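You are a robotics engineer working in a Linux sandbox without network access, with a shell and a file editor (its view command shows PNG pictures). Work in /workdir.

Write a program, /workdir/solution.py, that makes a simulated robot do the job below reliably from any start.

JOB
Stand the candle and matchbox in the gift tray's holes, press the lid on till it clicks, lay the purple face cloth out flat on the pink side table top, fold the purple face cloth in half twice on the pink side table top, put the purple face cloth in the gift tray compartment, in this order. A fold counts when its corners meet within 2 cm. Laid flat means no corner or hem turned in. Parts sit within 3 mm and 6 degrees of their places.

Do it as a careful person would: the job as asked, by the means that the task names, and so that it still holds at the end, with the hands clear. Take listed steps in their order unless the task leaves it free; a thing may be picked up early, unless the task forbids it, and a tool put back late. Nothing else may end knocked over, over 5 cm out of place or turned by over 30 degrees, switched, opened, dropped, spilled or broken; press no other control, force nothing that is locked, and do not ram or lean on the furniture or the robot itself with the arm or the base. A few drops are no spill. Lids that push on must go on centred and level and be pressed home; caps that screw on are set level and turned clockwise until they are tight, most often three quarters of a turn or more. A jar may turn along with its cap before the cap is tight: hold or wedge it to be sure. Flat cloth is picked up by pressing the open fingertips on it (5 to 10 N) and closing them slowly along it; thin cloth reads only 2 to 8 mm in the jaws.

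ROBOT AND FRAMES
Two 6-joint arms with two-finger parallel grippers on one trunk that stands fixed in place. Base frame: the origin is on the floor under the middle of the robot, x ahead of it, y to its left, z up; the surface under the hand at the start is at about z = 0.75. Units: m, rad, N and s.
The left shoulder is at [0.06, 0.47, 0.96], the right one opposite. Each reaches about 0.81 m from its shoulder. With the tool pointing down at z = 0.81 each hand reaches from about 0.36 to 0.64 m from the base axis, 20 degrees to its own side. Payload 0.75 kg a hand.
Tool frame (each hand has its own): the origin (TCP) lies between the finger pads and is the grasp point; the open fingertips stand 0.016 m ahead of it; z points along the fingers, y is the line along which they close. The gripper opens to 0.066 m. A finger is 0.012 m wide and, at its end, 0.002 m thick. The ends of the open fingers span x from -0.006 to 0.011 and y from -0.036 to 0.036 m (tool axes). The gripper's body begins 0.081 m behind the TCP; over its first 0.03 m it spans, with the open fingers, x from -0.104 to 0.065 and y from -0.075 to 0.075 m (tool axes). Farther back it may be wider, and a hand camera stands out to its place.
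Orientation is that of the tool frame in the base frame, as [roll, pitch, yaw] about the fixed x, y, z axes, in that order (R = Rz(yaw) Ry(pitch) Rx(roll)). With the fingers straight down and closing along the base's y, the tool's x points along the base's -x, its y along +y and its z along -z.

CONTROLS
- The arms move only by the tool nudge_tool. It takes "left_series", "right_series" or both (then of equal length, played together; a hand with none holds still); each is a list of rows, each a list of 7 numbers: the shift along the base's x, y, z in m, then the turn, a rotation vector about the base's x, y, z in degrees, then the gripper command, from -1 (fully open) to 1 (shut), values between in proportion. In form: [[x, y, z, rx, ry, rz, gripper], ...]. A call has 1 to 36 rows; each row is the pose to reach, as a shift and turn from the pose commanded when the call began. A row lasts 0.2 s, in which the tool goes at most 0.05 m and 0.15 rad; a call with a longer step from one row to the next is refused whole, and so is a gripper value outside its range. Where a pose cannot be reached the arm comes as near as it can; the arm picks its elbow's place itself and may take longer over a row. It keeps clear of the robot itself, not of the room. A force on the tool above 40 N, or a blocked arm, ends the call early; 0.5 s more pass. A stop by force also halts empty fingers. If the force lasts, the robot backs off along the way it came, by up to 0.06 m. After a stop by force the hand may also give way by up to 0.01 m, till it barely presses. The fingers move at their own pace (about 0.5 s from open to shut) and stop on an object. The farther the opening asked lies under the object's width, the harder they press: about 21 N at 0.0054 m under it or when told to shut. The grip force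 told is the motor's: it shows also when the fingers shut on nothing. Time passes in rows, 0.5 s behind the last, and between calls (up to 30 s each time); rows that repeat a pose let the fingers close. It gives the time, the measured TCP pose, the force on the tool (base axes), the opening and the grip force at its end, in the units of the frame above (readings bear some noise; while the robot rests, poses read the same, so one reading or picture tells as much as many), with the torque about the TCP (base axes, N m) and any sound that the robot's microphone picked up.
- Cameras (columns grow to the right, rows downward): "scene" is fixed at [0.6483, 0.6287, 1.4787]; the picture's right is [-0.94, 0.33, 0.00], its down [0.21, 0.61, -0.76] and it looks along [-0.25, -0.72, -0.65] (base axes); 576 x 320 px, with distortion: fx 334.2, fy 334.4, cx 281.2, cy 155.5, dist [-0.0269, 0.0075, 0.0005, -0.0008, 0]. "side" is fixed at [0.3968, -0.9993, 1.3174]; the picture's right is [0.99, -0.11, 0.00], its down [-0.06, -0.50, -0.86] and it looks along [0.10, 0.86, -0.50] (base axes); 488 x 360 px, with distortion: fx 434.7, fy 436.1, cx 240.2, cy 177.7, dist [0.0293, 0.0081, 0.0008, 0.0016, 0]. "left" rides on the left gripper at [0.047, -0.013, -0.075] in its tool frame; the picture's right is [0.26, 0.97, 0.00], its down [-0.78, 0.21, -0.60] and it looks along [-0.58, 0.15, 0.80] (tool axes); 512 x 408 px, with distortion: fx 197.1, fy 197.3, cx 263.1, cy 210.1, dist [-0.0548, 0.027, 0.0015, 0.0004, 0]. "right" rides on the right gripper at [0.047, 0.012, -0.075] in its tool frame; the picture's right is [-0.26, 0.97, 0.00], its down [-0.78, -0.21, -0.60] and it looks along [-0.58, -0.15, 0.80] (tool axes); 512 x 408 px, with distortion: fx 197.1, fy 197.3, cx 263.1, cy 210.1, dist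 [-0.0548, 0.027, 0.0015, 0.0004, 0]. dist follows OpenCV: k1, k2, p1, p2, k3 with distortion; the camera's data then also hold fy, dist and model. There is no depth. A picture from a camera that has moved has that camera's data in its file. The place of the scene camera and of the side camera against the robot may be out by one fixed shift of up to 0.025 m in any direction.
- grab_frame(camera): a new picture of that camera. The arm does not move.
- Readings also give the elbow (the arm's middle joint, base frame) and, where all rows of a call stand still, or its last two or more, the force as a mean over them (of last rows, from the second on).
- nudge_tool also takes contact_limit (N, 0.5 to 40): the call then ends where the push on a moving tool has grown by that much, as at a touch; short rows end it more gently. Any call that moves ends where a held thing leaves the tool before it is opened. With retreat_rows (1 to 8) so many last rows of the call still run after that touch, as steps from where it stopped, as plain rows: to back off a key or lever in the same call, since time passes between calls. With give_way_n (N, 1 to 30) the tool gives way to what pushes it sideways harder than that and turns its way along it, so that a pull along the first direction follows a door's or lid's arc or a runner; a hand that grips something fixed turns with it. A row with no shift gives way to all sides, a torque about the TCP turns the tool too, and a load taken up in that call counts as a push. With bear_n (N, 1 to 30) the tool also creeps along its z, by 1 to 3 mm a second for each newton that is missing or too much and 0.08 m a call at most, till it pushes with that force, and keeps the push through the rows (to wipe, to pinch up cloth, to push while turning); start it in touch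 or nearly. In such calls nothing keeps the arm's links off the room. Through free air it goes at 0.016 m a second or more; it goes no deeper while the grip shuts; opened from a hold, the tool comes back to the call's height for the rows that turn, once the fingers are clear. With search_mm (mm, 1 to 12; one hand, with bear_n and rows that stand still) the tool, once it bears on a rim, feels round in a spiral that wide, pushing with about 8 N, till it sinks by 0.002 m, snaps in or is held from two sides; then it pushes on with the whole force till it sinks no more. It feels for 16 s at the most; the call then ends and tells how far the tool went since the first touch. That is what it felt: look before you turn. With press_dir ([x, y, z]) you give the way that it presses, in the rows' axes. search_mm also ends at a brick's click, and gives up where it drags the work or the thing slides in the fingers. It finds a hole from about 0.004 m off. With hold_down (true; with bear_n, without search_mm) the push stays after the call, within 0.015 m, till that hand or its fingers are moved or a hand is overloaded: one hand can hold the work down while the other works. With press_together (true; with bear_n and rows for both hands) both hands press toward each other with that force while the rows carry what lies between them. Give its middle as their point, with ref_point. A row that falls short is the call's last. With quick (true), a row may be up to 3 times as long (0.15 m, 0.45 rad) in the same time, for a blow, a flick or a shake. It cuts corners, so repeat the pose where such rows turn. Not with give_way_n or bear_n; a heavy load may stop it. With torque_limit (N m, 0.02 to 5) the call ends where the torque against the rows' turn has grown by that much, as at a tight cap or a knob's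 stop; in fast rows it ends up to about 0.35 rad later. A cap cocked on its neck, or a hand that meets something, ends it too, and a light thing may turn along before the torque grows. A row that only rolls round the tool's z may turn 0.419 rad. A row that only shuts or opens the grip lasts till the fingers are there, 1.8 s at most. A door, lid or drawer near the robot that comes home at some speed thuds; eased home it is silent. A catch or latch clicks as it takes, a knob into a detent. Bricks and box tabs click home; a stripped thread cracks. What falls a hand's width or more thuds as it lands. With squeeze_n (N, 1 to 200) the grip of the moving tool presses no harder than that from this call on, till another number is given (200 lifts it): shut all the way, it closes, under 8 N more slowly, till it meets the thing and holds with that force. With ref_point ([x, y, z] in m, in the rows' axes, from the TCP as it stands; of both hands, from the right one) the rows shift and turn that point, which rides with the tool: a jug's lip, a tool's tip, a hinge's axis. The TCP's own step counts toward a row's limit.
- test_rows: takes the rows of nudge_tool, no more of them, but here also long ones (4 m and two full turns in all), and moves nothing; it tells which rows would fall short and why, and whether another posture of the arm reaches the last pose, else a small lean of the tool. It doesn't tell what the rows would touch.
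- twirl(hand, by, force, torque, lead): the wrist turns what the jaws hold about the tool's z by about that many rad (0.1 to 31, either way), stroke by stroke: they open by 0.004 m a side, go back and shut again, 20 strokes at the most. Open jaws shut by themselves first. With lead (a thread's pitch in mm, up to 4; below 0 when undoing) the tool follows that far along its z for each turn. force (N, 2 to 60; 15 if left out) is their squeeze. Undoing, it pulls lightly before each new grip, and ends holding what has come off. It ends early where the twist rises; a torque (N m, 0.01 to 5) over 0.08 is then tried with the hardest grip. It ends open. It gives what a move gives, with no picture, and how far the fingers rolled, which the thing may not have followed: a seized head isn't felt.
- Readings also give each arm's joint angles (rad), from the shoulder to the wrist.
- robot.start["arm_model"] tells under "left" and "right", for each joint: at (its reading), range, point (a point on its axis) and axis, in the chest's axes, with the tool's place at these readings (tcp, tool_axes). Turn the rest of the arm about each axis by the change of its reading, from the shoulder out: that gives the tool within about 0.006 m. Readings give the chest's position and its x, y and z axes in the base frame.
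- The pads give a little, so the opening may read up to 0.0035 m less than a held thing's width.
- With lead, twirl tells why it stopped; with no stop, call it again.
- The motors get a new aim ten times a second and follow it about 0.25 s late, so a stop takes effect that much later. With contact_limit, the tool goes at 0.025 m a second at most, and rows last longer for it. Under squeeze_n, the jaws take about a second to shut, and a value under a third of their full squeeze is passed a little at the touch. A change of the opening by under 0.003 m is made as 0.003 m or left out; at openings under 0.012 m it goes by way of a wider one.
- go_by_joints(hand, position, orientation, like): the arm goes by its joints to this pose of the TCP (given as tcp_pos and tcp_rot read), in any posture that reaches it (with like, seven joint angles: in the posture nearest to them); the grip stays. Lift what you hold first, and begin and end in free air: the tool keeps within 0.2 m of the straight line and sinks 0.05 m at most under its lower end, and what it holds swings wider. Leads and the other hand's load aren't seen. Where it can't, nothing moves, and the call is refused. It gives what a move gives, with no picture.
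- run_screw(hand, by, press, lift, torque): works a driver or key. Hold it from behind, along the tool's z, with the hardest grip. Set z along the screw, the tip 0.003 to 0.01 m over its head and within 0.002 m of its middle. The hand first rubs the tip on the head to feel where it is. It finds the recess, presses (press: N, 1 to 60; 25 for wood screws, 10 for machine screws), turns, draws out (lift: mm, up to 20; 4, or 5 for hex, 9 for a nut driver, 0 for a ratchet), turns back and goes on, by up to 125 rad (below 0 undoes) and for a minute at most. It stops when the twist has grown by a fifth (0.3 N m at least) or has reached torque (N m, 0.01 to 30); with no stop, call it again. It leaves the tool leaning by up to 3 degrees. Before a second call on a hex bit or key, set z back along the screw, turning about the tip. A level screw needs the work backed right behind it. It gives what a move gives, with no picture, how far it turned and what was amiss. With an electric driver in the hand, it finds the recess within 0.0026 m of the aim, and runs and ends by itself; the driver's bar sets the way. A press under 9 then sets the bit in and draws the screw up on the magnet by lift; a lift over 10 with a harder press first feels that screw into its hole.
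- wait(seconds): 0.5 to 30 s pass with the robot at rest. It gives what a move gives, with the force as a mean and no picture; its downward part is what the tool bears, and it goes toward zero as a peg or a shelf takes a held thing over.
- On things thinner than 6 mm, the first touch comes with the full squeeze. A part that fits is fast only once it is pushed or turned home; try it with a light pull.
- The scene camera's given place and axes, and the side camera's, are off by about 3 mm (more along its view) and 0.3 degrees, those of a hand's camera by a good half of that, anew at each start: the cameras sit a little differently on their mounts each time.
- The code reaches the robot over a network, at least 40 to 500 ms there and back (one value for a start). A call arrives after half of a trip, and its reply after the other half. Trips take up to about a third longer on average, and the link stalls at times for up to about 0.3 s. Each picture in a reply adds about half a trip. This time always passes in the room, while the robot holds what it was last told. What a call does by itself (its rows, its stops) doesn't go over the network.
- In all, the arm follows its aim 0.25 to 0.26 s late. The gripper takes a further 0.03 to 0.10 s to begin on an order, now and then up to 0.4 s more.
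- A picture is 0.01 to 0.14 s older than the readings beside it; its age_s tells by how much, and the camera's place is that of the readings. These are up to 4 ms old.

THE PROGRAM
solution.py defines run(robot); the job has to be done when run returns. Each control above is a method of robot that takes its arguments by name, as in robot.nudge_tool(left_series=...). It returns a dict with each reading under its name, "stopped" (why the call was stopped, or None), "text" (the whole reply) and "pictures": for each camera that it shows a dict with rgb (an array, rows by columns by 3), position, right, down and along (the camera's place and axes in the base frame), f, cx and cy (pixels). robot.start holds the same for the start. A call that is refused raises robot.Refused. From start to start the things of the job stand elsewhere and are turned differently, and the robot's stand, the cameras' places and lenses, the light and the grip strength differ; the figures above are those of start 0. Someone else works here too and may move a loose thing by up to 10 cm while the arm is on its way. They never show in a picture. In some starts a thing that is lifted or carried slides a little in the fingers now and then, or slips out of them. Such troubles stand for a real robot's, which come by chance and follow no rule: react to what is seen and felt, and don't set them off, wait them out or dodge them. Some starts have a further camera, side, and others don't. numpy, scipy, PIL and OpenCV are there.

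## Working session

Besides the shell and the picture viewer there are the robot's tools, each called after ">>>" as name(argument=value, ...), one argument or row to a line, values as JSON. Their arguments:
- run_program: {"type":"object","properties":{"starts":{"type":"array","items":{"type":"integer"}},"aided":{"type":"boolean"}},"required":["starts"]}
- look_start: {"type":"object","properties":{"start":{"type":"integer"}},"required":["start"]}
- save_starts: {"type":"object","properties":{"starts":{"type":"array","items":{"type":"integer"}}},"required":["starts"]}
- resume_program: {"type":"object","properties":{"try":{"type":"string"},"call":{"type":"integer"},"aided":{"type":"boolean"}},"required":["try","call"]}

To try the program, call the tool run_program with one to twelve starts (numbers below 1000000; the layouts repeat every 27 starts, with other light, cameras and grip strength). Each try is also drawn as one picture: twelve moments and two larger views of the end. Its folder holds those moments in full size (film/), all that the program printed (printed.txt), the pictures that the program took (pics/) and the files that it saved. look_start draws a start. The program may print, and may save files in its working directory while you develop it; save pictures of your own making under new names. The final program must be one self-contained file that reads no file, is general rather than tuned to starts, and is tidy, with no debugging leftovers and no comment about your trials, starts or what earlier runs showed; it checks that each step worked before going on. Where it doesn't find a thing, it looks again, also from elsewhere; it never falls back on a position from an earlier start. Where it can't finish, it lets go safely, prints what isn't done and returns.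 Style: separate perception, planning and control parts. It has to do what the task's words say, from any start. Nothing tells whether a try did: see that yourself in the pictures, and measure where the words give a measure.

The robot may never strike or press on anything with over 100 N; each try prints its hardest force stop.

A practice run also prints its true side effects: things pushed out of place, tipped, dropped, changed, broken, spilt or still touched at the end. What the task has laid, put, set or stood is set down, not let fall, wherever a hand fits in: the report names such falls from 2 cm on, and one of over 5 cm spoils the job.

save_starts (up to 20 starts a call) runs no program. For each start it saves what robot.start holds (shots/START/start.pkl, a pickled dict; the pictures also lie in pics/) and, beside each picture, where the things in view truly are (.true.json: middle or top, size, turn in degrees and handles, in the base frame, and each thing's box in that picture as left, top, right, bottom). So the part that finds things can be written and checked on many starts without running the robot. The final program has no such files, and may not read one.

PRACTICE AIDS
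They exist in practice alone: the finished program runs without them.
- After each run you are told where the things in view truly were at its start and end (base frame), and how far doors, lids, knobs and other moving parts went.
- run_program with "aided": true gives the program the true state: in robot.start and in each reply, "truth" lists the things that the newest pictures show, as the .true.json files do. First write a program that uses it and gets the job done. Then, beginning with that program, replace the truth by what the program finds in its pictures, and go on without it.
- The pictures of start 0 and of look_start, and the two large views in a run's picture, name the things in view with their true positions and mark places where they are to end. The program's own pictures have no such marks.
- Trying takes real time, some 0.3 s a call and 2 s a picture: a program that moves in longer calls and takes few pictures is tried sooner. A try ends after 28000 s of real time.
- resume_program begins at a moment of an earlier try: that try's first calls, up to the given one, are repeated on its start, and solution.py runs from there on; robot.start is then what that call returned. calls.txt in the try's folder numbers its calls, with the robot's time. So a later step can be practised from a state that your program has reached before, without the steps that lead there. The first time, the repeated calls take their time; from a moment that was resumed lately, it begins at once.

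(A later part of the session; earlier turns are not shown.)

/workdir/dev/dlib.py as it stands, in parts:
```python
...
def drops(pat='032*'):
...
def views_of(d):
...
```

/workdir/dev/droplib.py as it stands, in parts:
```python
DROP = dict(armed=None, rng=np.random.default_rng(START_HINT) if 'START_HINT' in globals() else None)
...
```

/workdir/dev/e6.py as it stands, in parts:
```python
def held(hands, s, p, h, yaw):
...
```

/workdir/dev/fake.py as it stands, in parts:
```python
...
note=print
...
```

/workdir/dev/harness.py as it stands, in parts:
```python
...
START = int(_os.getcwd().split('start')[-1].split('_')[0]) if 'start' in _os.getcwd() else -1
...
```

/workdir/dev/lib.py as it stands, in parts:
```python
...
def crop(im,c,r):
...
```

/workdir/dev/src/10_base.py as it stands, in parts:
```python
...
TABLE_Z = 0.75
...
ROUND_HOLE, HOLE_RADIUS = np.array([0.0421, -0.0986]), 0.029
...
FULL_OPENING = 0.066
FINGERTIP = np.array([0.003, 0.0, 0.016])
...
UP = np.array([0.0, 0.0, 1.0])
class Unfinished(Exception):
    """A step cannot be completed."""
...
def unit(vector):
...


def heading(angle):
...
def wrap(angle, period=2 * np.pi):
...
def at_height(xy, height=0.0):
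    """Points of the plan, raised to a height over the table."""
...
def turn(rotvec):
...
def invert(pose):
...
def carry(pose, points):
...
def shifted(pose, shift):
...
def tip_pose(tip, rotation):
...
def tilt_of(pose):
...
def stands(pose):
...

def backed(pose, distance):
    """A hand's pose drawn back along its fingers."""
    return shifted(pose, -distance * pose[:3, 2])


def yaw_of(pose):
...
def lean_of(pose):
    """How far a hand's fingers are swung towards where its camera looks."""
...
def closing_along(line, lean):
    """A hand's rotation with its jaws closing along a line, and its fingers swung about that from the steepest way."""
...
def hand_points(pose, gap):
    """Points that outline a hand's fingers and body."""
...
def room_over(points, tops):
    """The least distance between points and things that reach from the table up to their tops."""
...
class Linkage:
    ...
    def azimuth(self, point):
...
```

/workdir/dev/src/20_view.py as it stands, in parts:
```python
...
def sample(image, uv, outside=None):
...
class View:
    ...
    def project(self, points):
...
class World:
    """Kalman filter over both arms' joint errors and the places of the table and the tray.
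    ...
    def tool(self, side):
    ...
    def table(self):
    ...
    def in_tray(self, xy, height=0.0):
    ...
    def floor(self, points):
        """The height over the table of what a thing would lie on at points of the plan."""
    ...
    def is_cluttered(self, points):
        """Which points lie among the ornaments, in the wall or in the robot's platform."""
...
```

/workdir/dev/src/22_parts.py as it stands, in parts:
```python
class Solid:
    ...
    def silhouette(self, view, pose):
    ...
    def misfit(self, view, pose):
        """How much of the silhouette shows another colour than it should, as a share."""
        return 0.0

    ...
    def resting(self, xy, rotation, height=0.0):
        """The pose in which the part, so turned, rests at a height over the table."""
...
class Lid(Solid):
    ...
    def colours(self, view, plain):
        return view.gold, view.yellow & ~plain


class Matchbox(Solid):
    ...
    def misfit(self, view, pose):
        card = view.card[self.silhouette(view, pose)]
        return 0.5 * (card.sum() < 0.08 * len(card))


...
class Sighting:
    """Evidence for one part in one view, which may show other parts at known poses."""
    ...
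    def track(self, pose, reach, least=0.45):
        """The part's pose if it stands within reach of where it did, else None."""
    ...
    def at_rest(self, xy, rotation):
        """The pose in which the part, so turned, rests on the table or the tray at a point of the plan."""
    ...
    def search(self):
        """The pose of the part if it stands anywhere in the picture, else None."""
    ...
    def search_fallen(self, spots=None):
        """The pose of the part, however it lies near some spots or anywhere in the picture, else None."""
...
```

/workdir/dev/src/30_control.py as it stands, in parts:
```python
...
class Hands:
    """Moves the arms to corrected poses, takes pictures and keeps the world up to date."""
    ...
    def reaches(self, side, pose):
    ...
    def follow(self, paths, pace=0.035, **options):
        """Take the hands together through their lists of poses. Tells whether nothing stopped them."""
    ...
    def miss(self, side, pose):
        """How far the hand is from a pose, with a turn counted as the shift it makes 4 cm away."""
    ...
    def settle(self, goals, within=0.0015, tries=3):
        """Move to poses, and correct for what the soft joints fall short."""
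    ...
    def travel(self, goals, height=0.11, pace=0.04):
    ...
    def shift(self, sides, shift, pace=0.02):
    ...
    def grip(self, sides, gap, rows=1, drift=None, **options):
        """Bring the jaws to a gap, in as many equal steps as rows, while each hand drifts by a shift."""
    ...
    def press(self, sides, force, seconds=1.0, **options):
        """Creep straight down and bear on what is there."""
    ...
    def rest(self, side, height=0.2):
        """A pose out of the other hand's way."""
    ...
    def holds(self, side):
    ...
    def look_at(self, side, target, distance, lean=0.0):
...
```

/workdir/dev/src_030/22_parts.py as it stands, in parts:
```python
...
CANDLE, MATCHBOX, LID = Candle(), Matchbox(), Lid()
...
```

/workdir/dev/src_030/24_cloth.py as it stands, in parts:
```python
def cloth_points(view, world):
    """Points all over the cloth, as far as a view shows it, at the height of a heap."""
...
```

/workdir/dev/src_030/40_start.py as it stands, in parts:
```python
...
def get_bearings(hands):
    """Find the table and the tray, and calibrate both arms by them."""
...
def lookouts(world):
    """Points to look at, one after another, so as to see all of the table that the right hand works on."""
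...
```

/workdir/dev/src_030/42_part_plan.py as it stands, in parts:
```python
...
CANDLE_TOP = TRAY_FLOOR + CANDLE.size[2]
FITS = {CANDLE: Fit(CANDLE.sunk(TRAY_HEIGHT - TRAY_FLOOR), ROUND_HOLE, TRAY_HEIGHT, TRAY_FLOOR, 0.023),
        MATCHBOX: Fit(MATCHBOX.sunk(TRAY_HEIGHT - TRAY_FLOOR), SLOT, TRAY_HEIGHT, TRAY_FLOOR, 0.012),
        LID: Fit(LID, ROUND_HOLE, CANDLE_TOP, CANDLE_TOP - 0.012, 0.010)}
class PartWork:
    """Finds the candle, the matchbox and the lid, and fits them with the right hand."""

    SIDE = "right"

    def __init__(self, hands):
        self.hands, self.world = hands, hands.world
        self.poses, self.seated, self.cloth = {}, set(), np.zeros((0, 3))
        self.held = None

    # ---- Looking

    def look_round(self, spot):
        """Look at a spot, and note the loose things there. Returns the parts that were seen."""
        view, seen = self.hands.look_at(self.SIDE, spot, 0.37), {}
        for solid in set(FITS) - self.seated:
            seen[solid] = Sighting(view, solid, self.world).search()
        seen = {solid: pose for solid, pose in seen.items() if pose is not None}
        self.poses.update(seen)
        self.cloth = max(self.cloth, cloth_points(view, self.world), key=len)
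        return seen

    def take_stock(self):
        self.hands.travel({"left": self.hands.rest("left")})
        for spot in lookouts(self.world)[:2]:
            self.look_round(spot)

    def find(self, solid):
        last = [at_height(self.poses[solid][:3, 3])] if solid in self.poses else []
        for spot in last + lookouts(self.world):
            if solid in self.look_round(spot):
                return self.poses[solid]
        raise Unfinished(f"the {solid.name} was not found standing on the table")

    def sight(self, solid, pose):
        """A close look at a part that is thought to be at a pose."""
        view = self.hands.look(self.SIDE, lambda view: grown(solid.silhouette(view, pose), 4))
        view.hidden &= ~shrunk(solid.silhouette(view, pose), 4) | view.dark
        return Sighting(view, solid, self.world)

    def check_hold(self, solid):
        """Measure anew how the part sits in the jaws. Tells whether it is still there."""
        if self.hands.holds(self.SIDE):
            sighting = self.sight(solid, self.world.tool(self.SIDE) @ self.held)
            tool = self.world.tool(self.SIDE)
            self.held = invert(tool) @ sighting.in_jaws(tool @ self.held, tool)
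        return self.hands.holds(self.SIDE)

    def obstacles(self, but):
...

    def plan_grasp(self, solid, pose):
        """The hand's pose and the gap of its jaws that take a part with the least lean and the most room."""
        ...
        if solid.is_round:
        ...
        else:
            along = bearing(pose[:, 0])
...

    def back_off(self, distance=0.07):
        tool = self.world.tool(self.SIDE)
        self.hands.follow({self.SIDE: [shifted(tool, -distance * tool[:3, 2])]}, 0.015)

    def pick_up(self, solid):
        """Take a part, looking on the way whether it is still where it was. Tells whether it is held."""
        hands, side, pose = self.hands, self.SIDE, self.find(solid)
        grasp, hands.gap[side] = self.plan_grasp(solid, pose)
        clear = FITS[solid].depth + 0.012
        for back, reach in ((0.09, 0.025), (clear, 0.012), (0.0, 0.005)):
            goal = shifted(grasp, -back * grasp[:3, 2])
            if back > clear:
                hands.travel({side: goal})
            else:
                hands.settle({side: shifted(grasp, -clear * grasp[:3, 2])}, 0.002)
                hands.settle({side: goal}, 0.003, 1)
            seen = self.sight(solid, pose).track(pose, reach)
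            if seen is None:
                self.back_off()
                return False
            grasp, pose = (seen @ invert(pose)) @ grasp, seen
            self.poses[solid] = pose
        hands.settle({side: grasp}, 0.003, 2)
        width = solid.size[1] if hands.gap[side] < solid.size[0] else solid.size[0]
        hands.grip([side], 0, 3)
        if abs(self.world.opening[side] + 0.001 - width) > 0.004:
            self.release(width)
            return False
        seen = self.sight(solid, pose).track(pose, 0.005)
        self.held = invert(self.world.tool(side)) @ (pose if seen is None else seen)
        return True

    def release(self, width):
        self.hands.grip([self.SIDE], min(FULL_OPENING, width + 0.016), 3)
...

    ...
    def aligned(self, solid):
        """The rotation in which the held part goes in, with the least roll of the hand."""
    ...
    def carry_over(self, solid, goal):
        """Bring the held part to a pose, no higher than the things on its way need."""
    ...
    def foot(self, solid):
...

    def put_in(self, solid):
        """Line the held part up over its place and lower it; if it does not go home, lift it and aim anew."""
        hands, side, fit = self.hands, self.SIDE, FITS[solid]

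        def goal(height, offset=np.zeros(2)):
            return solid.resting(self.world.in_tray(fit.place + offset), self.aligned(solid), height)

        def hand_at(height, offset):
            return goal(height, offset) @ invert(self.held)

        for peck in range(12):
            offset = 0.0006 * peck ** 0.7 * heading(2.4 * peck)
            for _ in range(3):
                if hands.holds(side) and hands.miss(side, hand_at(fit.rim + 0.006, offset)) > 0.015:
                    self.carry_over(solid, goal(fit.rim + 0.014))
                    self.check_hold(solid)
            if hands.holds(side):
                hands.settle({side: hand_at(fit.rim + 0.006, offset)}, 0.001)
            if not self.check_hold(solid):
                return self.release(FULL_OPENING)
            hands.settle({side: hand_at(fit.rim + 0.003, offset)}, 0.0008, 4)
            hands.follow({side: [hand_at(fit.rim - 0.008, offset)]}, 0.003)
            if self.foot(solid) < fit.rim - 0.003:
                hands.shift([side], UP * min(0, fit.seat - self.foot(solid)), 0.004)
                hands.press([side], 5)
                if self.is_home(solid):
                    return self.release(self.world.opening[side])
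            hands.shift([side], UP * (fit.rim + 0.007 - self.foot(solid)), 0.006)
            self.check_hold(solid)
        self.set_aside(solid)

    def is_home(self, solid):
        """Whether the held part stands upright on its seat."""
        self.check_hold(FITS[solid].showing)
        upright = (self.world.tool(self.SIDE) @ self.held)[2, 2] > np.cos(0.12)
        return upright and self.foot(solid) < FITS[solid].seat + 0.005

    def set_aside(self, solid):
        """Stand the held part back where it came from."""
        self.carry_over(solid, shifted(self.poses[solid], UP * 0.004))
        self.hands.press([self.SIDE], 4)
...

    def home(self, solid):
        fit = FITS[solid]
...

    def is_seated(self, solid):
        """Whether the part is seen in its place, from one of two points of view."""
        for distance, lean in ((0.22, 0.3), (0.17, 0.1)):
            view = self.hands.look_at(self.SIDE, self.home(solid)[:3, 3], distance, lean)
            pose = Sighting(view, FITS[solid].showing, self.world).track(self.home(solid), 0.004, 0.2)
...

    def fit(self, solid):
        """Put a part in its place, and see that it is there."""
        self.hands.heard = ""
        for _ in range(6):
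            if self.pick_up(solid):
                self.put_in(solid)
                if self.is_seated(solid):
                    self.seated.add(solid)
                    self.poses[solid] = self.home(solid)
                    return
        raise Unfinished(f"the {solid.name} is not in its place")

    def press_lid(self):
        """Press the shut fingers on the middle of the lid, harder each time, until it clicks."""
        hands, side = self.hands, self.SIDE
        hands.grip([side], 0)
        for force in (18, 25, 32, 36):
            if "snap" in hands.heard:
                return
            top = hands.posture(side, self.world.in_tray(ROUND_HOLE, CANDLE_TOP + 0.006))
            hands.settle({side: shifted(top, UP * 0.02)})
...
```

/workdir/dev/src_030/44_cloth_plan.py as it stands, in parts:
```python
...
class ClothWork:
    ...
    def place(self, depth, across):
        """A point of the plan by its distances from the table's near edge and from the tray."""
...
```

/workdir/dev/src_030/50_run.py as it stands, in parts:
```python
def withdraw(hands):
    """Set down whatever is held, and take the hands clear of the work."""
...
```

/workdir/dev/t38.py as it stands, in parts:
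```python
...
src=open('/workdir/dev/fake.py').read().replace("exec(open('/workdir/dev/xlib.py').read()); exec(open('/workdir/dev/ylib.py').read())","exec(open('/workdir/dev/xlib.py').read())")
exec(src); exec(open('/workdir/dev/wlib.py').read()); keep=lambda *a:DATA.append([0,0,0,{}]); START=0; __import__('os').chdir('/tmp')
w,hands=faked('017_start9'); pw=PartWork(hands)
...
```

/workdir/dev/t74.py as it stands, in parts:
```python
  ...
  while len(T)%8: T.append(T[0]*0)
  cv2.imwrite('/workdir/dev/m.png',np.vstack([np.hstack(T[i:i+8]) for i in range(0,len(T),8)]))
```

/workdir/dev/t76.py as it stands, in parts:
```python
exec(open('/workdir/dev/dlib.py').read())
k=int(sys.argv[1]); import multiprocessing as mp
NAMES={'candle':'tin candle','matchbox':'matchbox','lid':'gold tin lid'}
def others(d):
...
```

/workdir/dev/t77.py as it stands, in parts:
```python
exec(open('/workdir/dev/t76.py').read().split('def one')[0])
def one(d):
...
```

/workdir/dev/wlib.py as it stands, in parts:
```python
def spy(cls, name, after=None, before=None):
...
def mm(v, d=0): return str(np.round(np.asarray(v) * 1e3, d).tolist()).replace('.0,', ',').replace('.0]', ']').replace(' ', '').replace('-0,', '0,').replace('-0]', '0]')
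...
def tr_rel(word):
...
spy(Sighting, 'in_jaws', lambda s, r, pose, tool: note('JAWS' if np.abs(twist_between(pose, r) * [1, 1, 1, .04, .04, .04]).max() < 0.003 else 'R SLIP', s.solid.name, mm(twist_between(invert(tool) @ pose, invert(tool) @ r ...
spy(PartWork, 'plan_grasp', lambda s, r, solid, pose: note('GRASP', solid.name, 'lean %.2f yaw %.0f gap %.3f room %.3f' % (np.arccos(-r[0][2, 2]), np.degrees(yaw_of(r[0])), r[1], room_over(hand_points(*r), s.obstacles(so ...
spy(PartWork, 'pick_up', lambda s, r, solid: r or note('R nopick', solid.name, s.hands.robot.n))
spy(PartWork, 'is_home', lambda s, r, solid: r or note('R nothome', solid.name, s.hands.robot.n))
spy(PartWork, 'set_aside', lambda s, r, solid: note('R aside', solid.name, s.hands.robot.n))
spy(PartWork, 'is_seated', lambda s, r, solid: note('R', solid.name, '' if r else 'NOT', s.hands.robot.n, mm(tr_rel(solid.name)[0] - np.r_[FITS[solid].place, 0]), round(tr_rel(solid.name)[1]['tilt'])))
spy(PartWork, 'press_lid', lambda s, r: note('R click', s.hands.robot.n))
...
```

```bash
cd /workdir; cat > dev/t78.py <<'E'
exec(open('/workdir/dev/t76.py').read().split('def one')[0].replace('k=int(sys.argv[1]); ',''))
T=[]
for d in drops():
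    if d['id'] not in sys.argv[1:]: continue
    w,V=views_of(d); v=V[2]; c=np.array(d['t']['centre']); s=Sighting(v,d['solid'],w,others(d))
    im=crop(bgr(v,2),2*v.project(c),100); cv2.putText(im,'%s %d'%(d['id'],d['t']['tilt']),(2,12),0,0.45,(255,255,255),1)
    m=cv2.resize(np.uint8(np.dstack([s.marks*255,(s.votes>0)*160,(s.votes>0)*160])),None,fx=2,fy=2,interpolation=cv2.INTER_NEAREST)
    T.append(np.vstack([im,crop(m,2*v.project(c),100)]))
cv2.imwrite('/workdir/dev/m.png',np.hstack(T))
E
python3 dev/t78.py 91.4 92.2 101.1 102.1 92.1 93.1 96.1 99.1
```

```text
(no output)
```

View /workdir/dev/m.png

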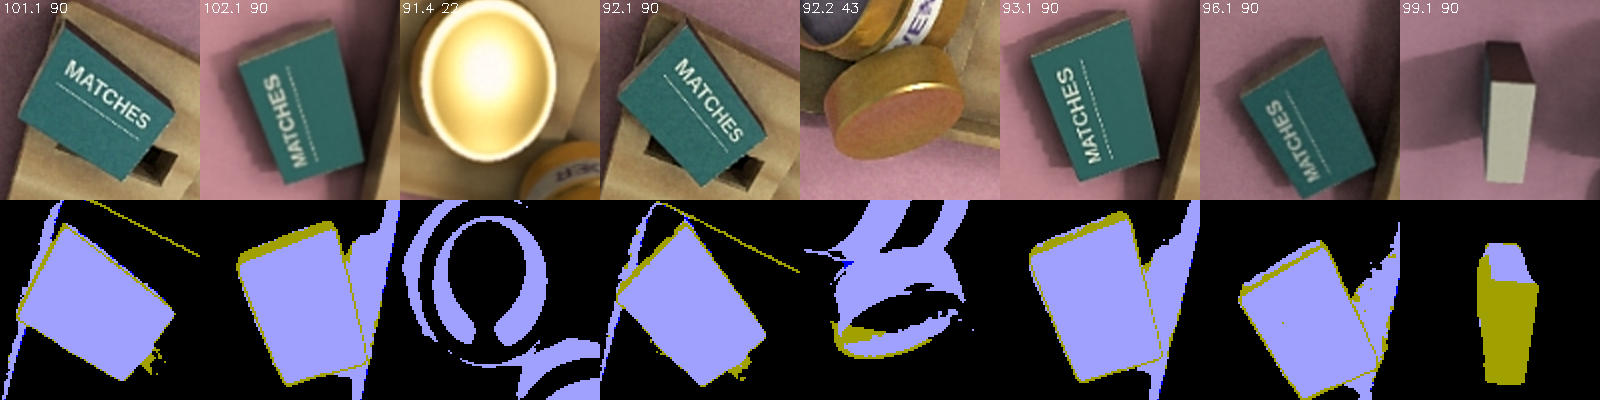

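```bash
cd /workdir; python3 - <<'E'
p='dev/src/22_parts.py'; s=open(p).read()
s=s.replace('''        card = view.card[self.silhouette(view, pose)]
        return 0.5 * (card.sum() < 0.08 * len(card))
''','''        """It has to show some card, and its pale lettering lies in the upper half of a face."""
        card, eye = view.card[self.silhouette(view, pose)], carry(invert(pose), view.pose[:3, 3])
        line = np.linspace([-0.018, 0.0075, 0.0075], [0.018, 0.0075, 0.0075], 30) * [1, np.sign(eye[1]), 1]
        upper, lower = (sample(view.colour[2], view.project(carry(pose, line * [1, 1, way]))).mean() for way in (1, -1))
        return 0.5 * (card.sum() < 0.08 * len(card)) + 0.1 * (lower > upper + 0.05)
''')
s=s.replace('''        return view.gold, view.yellow & ~plain
''','''        glare = (view.colour[2] > 0.35) & ~view.pink
        return view.gold, view.yellow & ~plain | glare
''')
s=s.replace('''        """How much of the silhouette shows another colour than it should, as a share."""''','''        """How far the colours in the silhouette speak against a pose, from 0 to 1."""''')
open(p,'w').write(s)

p='dev/src/42_part_plan.py'; s=open(p).read()
a=s.index('    def look_round('); b=s.index('    def sight(')
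s=s[:a]+'''    def look_round(self, spot):
        """Look at a spot, and note the loose things that stand there. Returns the view and the parts in it."""
        view = self.hands.look_at(self.SIDE, spot, 0.37)
        seen = {solid: Sighting(view, solid, self.world).search() for solid in FITS if solid not in self.seated}
        seen = {solid: pose for solid, pose in seen.items() if pose is not None}
        self.poses.update(seen)
        self.cloth = max(self.cloth, cloth_points(view, self.world), key=len)
        return view, seen

    def take_stock(self):
        self.hands.travel({"left": self.hands.rest("left")})
        for spot in lookouts(self.world)[:2]:
            self.look_round(spot)

    def inspect(self, solid, view, standing):
        """The pose of a part that may have fallen: spotted in a view, and then made out from close by."""
        others = [(other, pose) for other, pose in self.poses.items() if other is not solid]
        for rough in (Sighting(view, solid, self.world, others).search_fallen(), standing):
            if rough is not None:
                close = self.hands.look_at(self.SIDE, rough[:3, 3], 0.18, 0.2)
                pose = Sighting(close, solid, self.world, others).search_fallen([rough[:3, 3]])
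                if pose is not None:
                    return pose
        return None

    def find(self, solid, wary):
        """Where a part is. Unless wary, it is taken to stand if it seems to."""
        last = [at_height(self.poses[solid][:3, 3])] if solid in self.poses else []
        for wary, spot in product((wary, True), last + lookouts(self.world)):
            view, seen = self.look_round(spot)
            pose = self.inspect(solid, view, seen.get(solid)) if wary else seen.get(solid)
            if pose is not None:
                return pose
        raise Unfinished(f"the {solid.name} was not found")

'''+s[b:]
a=s.index('    def plan_grasp('); b=s.index('    def back_off(')
s=s[:a]+'''    def strain(self, hand, gap, obstacles):
        """How awkward a pose of the hand is, by its lean, its roll and its nearness to things."""
        if not all(self.hands.reaches(self.SIDE, shifted(hand, UP * rise)) for rise in (0, 0.03)):
            return np.inf
        points = np.r_[hand_points(hand, gap), hand_points(backed(hand, 0.08), gap)[-10:]]
        roll = wrap(yaw_of(hand) - self.world.linkage[self.SIDE].azimuth(hand[:3, 3]))
        crowding = max(0, 0.014 - room_over(points, obstacles)) / 0.007
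        sinking = max(0, np.max(TABLE_Z + self.world.floor(points) + 0.003 - points[:, 2])) / 0.002
        return abs(lean_of(hand)) + 0.1 * abs(roll) + crowding ** 2 + sinking ** 2 + 3 * self.world.is_cluttered(points).any()

    def jaw_lines(self, solid, pose):
        """The lines along which the jaws may close on a part, each with the gap for it and a handicap."""
        across = np.r_[heading(self.world.linkage[self.SIDE].azimuth(pose[:3, 3]) + np.pi / 2), 0]
        if not solid.is_round:
            lines = [(pose[:3, 1], solid.size[1] + 0.016, 0.0), (pose[:3, 0], FULL_OPENING, 0.6)]
        elif abs(pose[2, 2]) > 0.98:
            lines = [(turn(UP * roll) @ across, FULL_OPENING, 0.0) for roll in np.radians(np.arange(-89, 90, 14.8))]
        else:
            lines = [(unit(np.cross(UP, pose[:3, 2])), FULL_OPENING, 0.0)]
        return [(line * np.copysign(1, line @ across), gap, handicap + 2 * abs(line[2]))
                for line, gap, handicap in lines if abs(line[2]) < 0.75]

    def plan_grasp(self, solid, pose):
        """The hand's pose and the gap of its jaws that take a part with the least strain.

        One that has fallen is taken by its middle, with a lean from which the hand can stand it up.
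        """
        depth, obstacles, grasps = FITS[solid].depth, self.obstacles(solid), []
        pad, pasts, least = pose[:3, 3], (0.008, 0.003, -0.003), self.LEANS[0]
        if stands(pose):
            pad, pasts, least = pad + UP * (solid.size[2] - depth) / 2, (depth / 2,), 0
        for (line, gap, handicap), lean, past in product(self.jaw_lines(solid, pose), np.arange(least, self.LEANS[1], 0.03), pasts):
            rotation = closing_along(line, lean)
            hand = tip_pose(pad + rotation[:, 2] * past, rotation)
            righted = lean_of(invert(pose) @ hand)
            handicap += 3 * abs(righted - np.clip(righted, *self.LEANS)) + 60 * (pasts[0] - past)
            grasps.append((handicap + self.strain(hand, gap, obstacles), hand, gap))
        cost, hand, gap = min(grasps, key=lambda grasp: grasp[0])
        if cost == np.inf:
            raise Unfinished(f"the {solid.name} is out of reach")
        return hand, gap

'''+s[b:]
a=s.index('    def back_off('); b=s.index('    def release(')
s=s[:a]+'''    def back_off(self, distance=0.07):
        self.hands.follow({self.SIDE: [backed(self.world.tool(self.SIDE), distance)]}, 0.015)

    def pick_up(self, solid, pose):
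        """Take a part, looking on the way whether it is still where it was. Tells whether it is held."""
        hands, side = self.hands, self.SIDE
        grasp, hands.gap[side] = self.plan_grasp(solid, pose)
        clear, self.poses[solid] = FITS[solid].depth + (0.012 if stands(pose) else 0.025), pose
        for back, reach in ((0.09, 0.025), (clear, 0.012), (0.0, 0.005)):
            if back > clear:
                hands.travel({side: backed(grasp, back)})
            else:
                hands.settle({side: backed(grasp, clear)}, 0.002)
                hands.settle({side: backed(grasp, back)}, 0.003, 1)
            seen = self.sight(solid, pose).track(pose, reach)
            if seen is None and (stands(pose) or back > clear):
                self.back_off()
                return False
            if seen is not None:
                grasp, pose = (seen @ invert(pose)) @ grasp, seen
                self.poses[solid] = pose
        hands.settle({side: grasp}, 0.003, 2)
        width = solid.size[1] if hands.gap[side] < solid.size[0] else solid.size[0]
        hands.grip([side], 0, 3)
        if abs(self.world.opening[side] + 0.001 - width) > 0.004:
            self.release(max(width, self.world.opening[side]))
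            return False
        seen = self.sight(solid, pose).track(pose, 0.005)
        self.held = invert(self.world.tool(side)) @ (pose if seen is None else seen)
        return True

'''+s[b:]
a=s.index('    def put_in('); b=s.index('    def home(')
s=s[:a]+'''    def put_in(self, solid):
        """Line the held part up over its place and lower it; if it meets the rim, lift it and aim anew.

        Ends with the part let go or lost, or still held if it would not go in.
        """
        hands, side, fit = self.hands, self.SIDE, FITS[solid]

        def goal(height, offset=np.zeros(2)):
            return solid.resting(self.world.in_tray(fit.place + offset), self.aligned(solid), height)

        def hand_at(height, offset):
            return goal(height, offset) @ invert(self.held)

        for peck in range(self.PECKS):
            offset = 0.0006 * peck ** 0.7 * heading(2.4 * peck)
            for _ in range(3):
                if hands.holds(side) and hands.miss(side, hand_at(fit.rim + 0.006, offset)) > 0.015:
                    self.carry_over(solid, goal(fit.rim + 0.014))
                    self.check_hold(solid)
            if hands.holds(side):
                hands.settle({side: hand_at(fit.rim + 0.006, offset)}, 0.001)
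            if not self.check_hold(solid):
                return
            hands.settle({side: hand_at(fit.rim + 0.003, offset)}, 0.0008, 6)
            hands.follow({side: [hand_at(fit.rim - 0.006, offset)]}, 0.003)
            aimed = self.held
            if self.foot(solid) < fit.rim - 0.002 and self.world.upthrust[side] < 5.5 + 0.5 * peck:
                hands.shift([side], UP * min(0, fit.seat - self.foot(solid)), 0.004)
                hands.press([side], 5)
                if self.is_home(solid):
                    return self.release(self.world.opening[side])
            hands.shift([side], UP * (fit.rim + 0.007 - self.foot(solid)), 0.006)
            if not self.check_hold(solid) or not solid.is_round and tilt_of(invert(aimed) @ self.held) > 0.1:
                return

    def is_home(self, solid):
        """Whether the held part is so far in that it will come to rest on its seat."""
        fit = FITS[solid]
        self.check_hold(fit.showing)
        return self.foot(solid) < fit.seat + 0.42 * (fit.rim - fit.seat)

    def roomy_spots(self, solid):
        """The best places on the bare table to put a part down: with room all round, and in easy reach."""
        grid = np.array(list(product(np.arange(-0.18, 0.12, 0.03), np.arange(-0.55, -0.1, 0.03), [0])))
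        spots, obstacles = carry(self.world.table, grid), self.obstacles(solid)
        room = np.linalg.norm(spots[:, None, :2] - obstacles[:, :2], axis=2).min(axis=1) * (self.world.floor(spots) == 0)
        away = np.linalg.norm(spots[:, :2] - self.world.linkage[self.SIDE].shoulder[:2], axis=1)
        return spots[np.argsort(0.4 * np.abs(away - 0.37) - np.minimum(room, 0.09))[:8]]

    def set_aside(self, solid):
        """Stand the held part on the bare table. If the hand cannot turn it that far, it lays it there."""
        hands, side, obstacles, places = self.hands, self.SIDE, self.obstacles(solid), []
        lean = lean_of(invert(self.held))
        if abs(lean - np.clip(lean, *self.LEANS)) > 0.3:
            lean = wrap(lean, np.pi / 2)
        for spot, roll in product(self.roomy_spots(solid), np.radians([0, 45, 90, 135, 180])):
            line = np.r_[heading(self.world.linkage[side].azimuth(spot) + roll), 0]
            pose = solid.resting(spot, closing_along(line, np.clip(lean, *self.LEANS)) @ self.held[:3, :3], 0.005)
            places.append((self.strain(pose @ invert(self.held), solid.size[0], obstacles), pose))
        pose = min(places, key=lambda place: place[0])[1]
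        hands.travel({side: shifted(pose, UP * 0.015) @ invert(self.held)}, 0.1, 0.02)
        if self.check_hold(solid):
            hands.settle({side: pose @ invert(self.held)}, 0.002)
            hands.press([side], 4)

    def let_go(self, solid):
        """Open the jaws, and note where the part was last held."""
        self.poses[solid] = self.world.tool(self.SIDE) @ self.held
        self.release(self.world.opening[self.SIDE] if self.hands.holds(self.SIDE) else FULL_OPENING)

'''+s[b:]
s=s.replace("return self.release(self.world.opening[side])\n            hands.shift","return self.let_go(solid)\n            hands.shift")
a=s.index('    def fit('); b=s.index('    def press_lid(')
s=s[:a]+'''    def fit(self, solid):
        """Put a part in its place, and see that it is there. One that has fallen over is first stood up."""
        self.hands.heard = ""
        for attempt in range(12):
            pose = self.find(solid, attempt > 0)
            if not self.pick_up(solid, pose):
                continue
            if stands(pose):
                self.put_in(solid)
            if self.hands.holds(self.SIDE):
                self.set_aside(solid)
            if self.hands.gap[self.SIDE] == 0:
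                self.let_go(solid)
            if self.is_seated(solid):
                self.seated.add(solid)
                self.poses[solid] = self.home(solid)
                return
        raise Unfinished(f"the {solid.name} is not in its place")

'''+s[b:]
s=s.replace('''    SIDE = "right"

    def __init__''','''    SIDE = "right"
    LEANS = (-0.72, 0.92)
    PECKS = 8

    def __init__''')
open(p,'w').write(s)
E
```

```text
(no output)
```

```bash
cd /workdir; python3 - <<'E'
p='dev/src/42_part_plan.py'; s=open(p).read()
def rep(a,b):
    global s
    assert s.count(a)==1,(a,s.count(a)); s=s.replace(a,b)
rep('''        """Line the held part up over its place and lower it; if it meets the rim, lift it and aim anew.

        Ends with the part let go or lost, or still held if it would not go in.
        """''','''        """Line the held part up over its place and lower it; if it meets the rim, lift it and aim anew.

        Tells whether it went in. A lid that never does is taken to be upside down.
        """''')
rep('''            if not self.check_hold(solid):
                return
            hands.settle''','''            if not self.check_hold(solid):
                return False
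            hands.settle''')
rep("return self.let_go(solid)","return True")
rep('''self.held) > 0.1:
                return
''','''self.held) > 0.1:
                return False
        if solid is LID:
            self.held = upside_down(self.held)
        return False
''')
rep('''        if abs(lean - np.clip(lean, *self.LEANS)) > 0.3:
            lean = wrap(lean, np.pi / 2)
''','''        while abs(lean - np.clip(lean, *self.LEANS)) > 0.3:
            lean -= np.sign(lean) * np.pi / 2
''')
rep('''        """Open the jaws, and note where the part was last held."""
        self.poses[solid] = self.world.tool(self.SIDE) @ self.held
        self.release(self.world.opening[self.SIDE] if self.hands.holds(self.SIDE) else FULL_OPENING)
''','''        """Open the jaws, and note where the part was last held."""
        self.poses[solid], holds = self.world.tool(self.SIDE) @ self.held, self.hands.holds(self.SIDE)
        if solid is LID:
            self.lid_top = self.poses[LID][:3, 2] if holds else UP
        self.release(self.world.opening[self.SIDE] if holds else FULL_OPENING)
''')
rep("        self.held = None\n","        self.held, self.lid_top = None, UP\n")
rep('''            if pose is not None:
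                return pose
        raise Unfinished(f"the {solid.name} was not found")''','''            if pose is not None:
                return upside_down(pose) if solid is LID and pose[:3, 2] @ self.lid_top < -0.5 else pose
        raise Unfinished(f"the {solid.name} was not found")''')
rep('''            if stands(pose):
                self.put_in(solid)
            if self.hands.holds(self.SIDE):
                self.set_aside(solid)
            if self.hands.gap[self.SIDE] == 0:
                self.let_go(solid)
            if self.is_seated(solid):
''','''            if not (stands(pose) and self.put_in(solid)) and self.hands.holds(self.SIDE):
                self.set_aside(solid)
            self.let_go(solid)
            if self.is_seated(solid):
''')
rep('''        for distance, lean in ((0.22, 0.3), (0.17, 0.1)):
            view''','''        if np.linalg.norm(self.poses[solid][:2, 3] - self.home(solid)[:2, 3]) > 0.05:
            return False
        for distance, lean in ((0.22, 0.3), (0.17, 0.1)):
            view''')
rep('''                self.poses[solid] = self.home(solid)
                return
''','''                self.poses[solid] = self.home(solid)
                self.world.hole_level = CANDLE_TOP
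                return
''')
open(p,'w').write(s)
p='dev/src/10_base.py'; s=open(p).read()
rep('''def backed(''','''def upside_down(pose):
    return pose @ np.diag([1.0, -1.0, -1.0, 1.0])


def backed(''')
open(p,'w').write(s)
p='dev/wlib.py'; s=open(p).read()
rep("spy(PartWork, 'pick_up', lambda s, r, solid: r or","spy(PartWork, 'pick_up', lambda s, r, solid, pose: r or")
rep("spy(PartWork, 'set_aside', lambda s, r, solid: note('R aside', solid.name, s.hands.robot.n))","""spy(PartWork, 'set_aside', lambda s, r, solid: note('R aside', s.hands.robot.n, 'l%.1f' % lean_of(s.world.tool('right'))))
spy(PartWork, 'inspect', lambda s, r, solid, *a: note('R insp', None if r is None else ('%.0f/%.0f' % (np.degrees(tilt_of(r)), tr_rel(solid.name)[1]['tilt']), mm(carry(invert(s.world.tray), r[:3, 3]) - tr_rel(solid.name)[0]))))
spy(PartWork, 'put_in', lambda s, r, solid: r or note('R notin', s.hands.robot.n))""")
rep("note('GRASP', solid.name, 'lean %.2f yaw %.0f gap %.3f room %.3f' % (np.arccos(-r[0][2, 2]),","note('GRASP' if stands(pose) else 'R G', 'l%.2f y%.0f g%.3f r%.3f' % (lean_of(r[0]),")
rep("lambda s, r, solid: note('R', solid.name, '' if r else 'NOT',","lambda s, r, solid: note('R', solid.name[:3], '' if r else 'NOT',")
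open(p,'w').write(s)
E
cat > dev/e21.py <<'E'
def run(robot):
    hands = Hands(robot, World(robot.start)); get_bearings(hands); w = hands.world; rng = DROP['rng'] = np.random.default_rng(START)
    parts = PartWork(hands); parts.take_stock(); plain = parts.put_in; left = {CANDLE: 1, MATCHBOX: 1, LID: 1}
    def put_in(solid):
        if left[solid]:
            left[solid] -= 1
            DROP['armed'] = (solid, ['edge', 'any', 'end'][(START + list(left).index(solid)) % 3], w.tool('right') @ parts.held)
        return plain(solid)
    parts.put_in = put_in
    try:
        for solid in (CANDLE, MATCHBOX, LID): parts.fit(solid)
        parts.press_lid()
    except Unfinished as trouble: note('R STOPPED', trouble); print(trouble)
    withdraw(hands)
E
grep -n "hole_level" dev/src/*; python3 dev/build.py dev/wlib.py dev/droplib.py dev/e21.py; cat dev/t38.py | head -60; python3 dev/t38.py 2>&1 | tail
```

```text
dev/src/20_view.py:220:        self.state, self.covariance, self.hole_level = np.zeros(36), np.eye(36), TRAY_FLOOR
dev/src/20_view.py:308:        return np.select(inside, [self.hole_level, TRAY_FLOOR, TRAY_FLOOR, TRAY_HEIGHT])[()]
dev/src/42_part_plan.py:291:                self.world.hole_level = CANDLE_TOP
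2351 lines
exec(open('/workdir/dev/lib.py').read())
src=open('/workdir/dev/fake.py').read().replace("exec(open('/workdir/dev/xlib.py').read()); exec(open('/workdir/dev/ylib.py').read())","exec(open('/workdir/dev/xlib.py').read())")
exec(src); exec(open('/workdir/dev/wlib.py').read()); keep=lambda *a:DATA.append([0,0,0,{}]); START=0; __import__('os').chdir('/tmp')
w,hands=faked('017_start9'); pw=PartWork(hands)
for so in FITS:
    t=truth(so.name); pw.poses[so]=so.resting(t['centre'][:2],turn(UP*np.radians(t['yaw'])))
Sighting.track=lambda s,p,*a:p; Sighting.in_jaws=lambda s,p,*a:p; note=lambda *a:None
View.tray_match=1; P=dict(pw.poses); pw.take_stock(); pw.poses=P; pw.find=lambda so:pw.poses[so]
for so,wd in ((CANDLE,0.055),(MATCHBOX,0.014),(LID,0.056)):
    hands.robot.width=wd; print(pw.pick_up(so),hands.robot.n); pw.put_in(so); print(pw.is_seated(so),hands.robot.n,hands.robot.short)
hands.robot.width=0.004; cw=ClothWork(hands); next(cw.find()); print(cw.near); o=cw.survey()
c=np.array([cw.place(*p) for p in ((0.025,0.04),(0.3,0.04),(0.3,0.31),(0.025,0.31))]); cw.idx=[0,1,2,3]; print(cw.has_room(c)); cw.first_fold(c); cw.folded_corners(2)
c=np.array([cw.place(*p) for p in ((0.16,0.04),(0.3,0.04),(0.3,0.31),(0.16,0.31))]); cw.second_fold(c)
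c=np.array([cw.place(*p) for p in ((0.16,0.17),(0.3,0.17),(0.3,0.31),(0.16,0.31))]); cw.stack=c; cw.folded_corners=lambda n:c-c.mean(0)+cw.near; print(cw.corners_meet(0.012)); cw.slide('left',c,cw.place(0.14,0.118)); c=c-c.mean(0)+cw.place(0.14,0.118); print(hands.robot.n); cw.pack(c,True); cw.pack(c,False); cw.slide('right',c-c.mean(0)+cw.near+0.02,cw.near); print(hands.robot.n); withdraw(hands); print(hands.robot.short)
calibrate True
orient True [ 0.53 -0.06 -0.    0.41 -0.18 -0.  ] {'name': 'wooden gift tray', 'centre': [0.412, -0.18, 0.762], 'size': [0.282, 0.204, 0.024], 'yaw': -90.0, 'tilt': 0, 'foot_top_z': [0.75, 0.774]}
[ 0.53 -0.06  0.    0.41 -0.18 -0.  ]
Traceback (most recent call last):
  File "/workdir/dev/t38.py", line 10, in <module>
    hands.robot.width=wd; print(pw.pick_up(so),hands.robot.n); pw.put_in(so); print(pw.is_seated(so),hands.robot.n,hands.robot.short)
                                ~~~~~~~~~~^^^^
  File "<string>", line 5, in g
TypeError: PartWork.pick_up() missing 1 required positional argument: 'pose'
```

```bash
cd /workdir; sed -i 's/print(pw.pick_up(so),hands.robot.n); pw.put_in(so); print/print(pw.pick_up(so,pw.poses[so]),hands.robot.n); print(pw.put_in(so)); pw.let_go(so); print/' dev/t38.py; python3 dev/t38.py 2>&1 | tail -14; cat > dev/t79.py <<'E'
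exec(open('/workdir/dev/t38.py').read().split('for so,wd')[0])
rng=np.random.default_rng(int(sys.argv[1])); sg=Sighting.__new__(Sighting); sg.world=w; pw.sight=lambda so,p:sg
for so,R,xy in ((CANDLE,[np.pi/2,0,0],(0.56,-0.3)),(CANDLE,[0.7,0,0],w.in_tray(ROUND_HOLE)[:2]),(MATCHBOX,[np.pi/2,0,0],(0.36,-0.37)),(MATCHBOX,[np.pi/2,0,0],(0.36,-0.28)),(MATCHBOX,[0,np.pi/2,0],(0.45,-0.38)),(LID,[np.pi,0,0],(0.55,-0.3))):
  for k in range(2):
    sg.solid=so; pose=sg.at_rest(np.array(xy),turn(UP*rng.uniform(0,6.28))@turn(R)); txt=so.name; t0=time.time()
    for it in range(4):
        g,gap=pw.plan_grasp(so,pose); hands.robot.width=so.size[1] if gap<0.05 else so.size[0]; hands.robot.short=0
        ok=pw.pick_up(so,pose); txt+=' | pick t%.0f l%.2f y%.0f z%.3f strain %.1f'%(np.degrees(tilt_of(pose)),lean_of(g),np.degrees(yaw_of(g)),carry(g,FINGERTIP)[2]-.75,pw.strain(g,gap,pw.obstacles(so)))
        pw.set_aside(so); T=w.tool('right'); pose=T@pw.held; txt+=' set l%.2f y%.0f %s t%.0f s%.1f short %s'%(lean_of(T),np.degrees(yaw_of(T)),pose[:2,3],np.degrees(tilt_of(pose)),pw.strain(T,0.056,pw.obstacles(so)),hands.robot.short); pw.let_go(so); pw.poses[so]=P[so]
        pose=so.resting(pose[:2,3],pose[:3,:3])
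        if tilt_of(pose)<0.35: break
    print(txt,'%.0fs'%(time.time()-t0))
E
python3 dev/t79.py 0 2>&1 | tail -14
```

```text
True
True 41 []
True 57
True
True 70 []
True 86
True
True 108 []
[ 0.54 -0.5 ]
True
False
171
198
[]
  File "<string>", line 5, in g
  File "/workdir/dev/src/42_part_plan.py", line 142, in pick_up
    hands.travel({side: backed(grasp, back)})
    ~~~~~~~~~~~~^^^^^^^^^^^^^^^^^^^^^^^^^^^^^
  File "/workdir/dev/src/30_control.py", line 111, in travel
    return self.follow({side: way[:1] * (longest - len(way)) + way for side, way in routes.items()}, pace)
           ~~~~~~~~~~~^^^^^^^^^^^^^^^^^^^^^^^^^^^^^^^^^^^^^^^^^^^^^^^^^^^^^^^^^^^^^^^^^^^^^^^^^^^^^^^^^^^^
  File "/workdir/dev/src/30_control.py", line 75, in follow
    if self._nudge(series, **options)["stopped"]:
       ~~~~~~~~~~~^^^^^^^^^^^^^^^^^^^
  File "/workdir/dev/src/30_control.py", line 44, in _nudge
    reply = self.robot.nudge_tool(**{side + "_series": rows for side, rows in series.items()}, **options)
  File "<string>", line 23, in nudge_tool
AttributeError: 'int' object has no attribute 'append'
```

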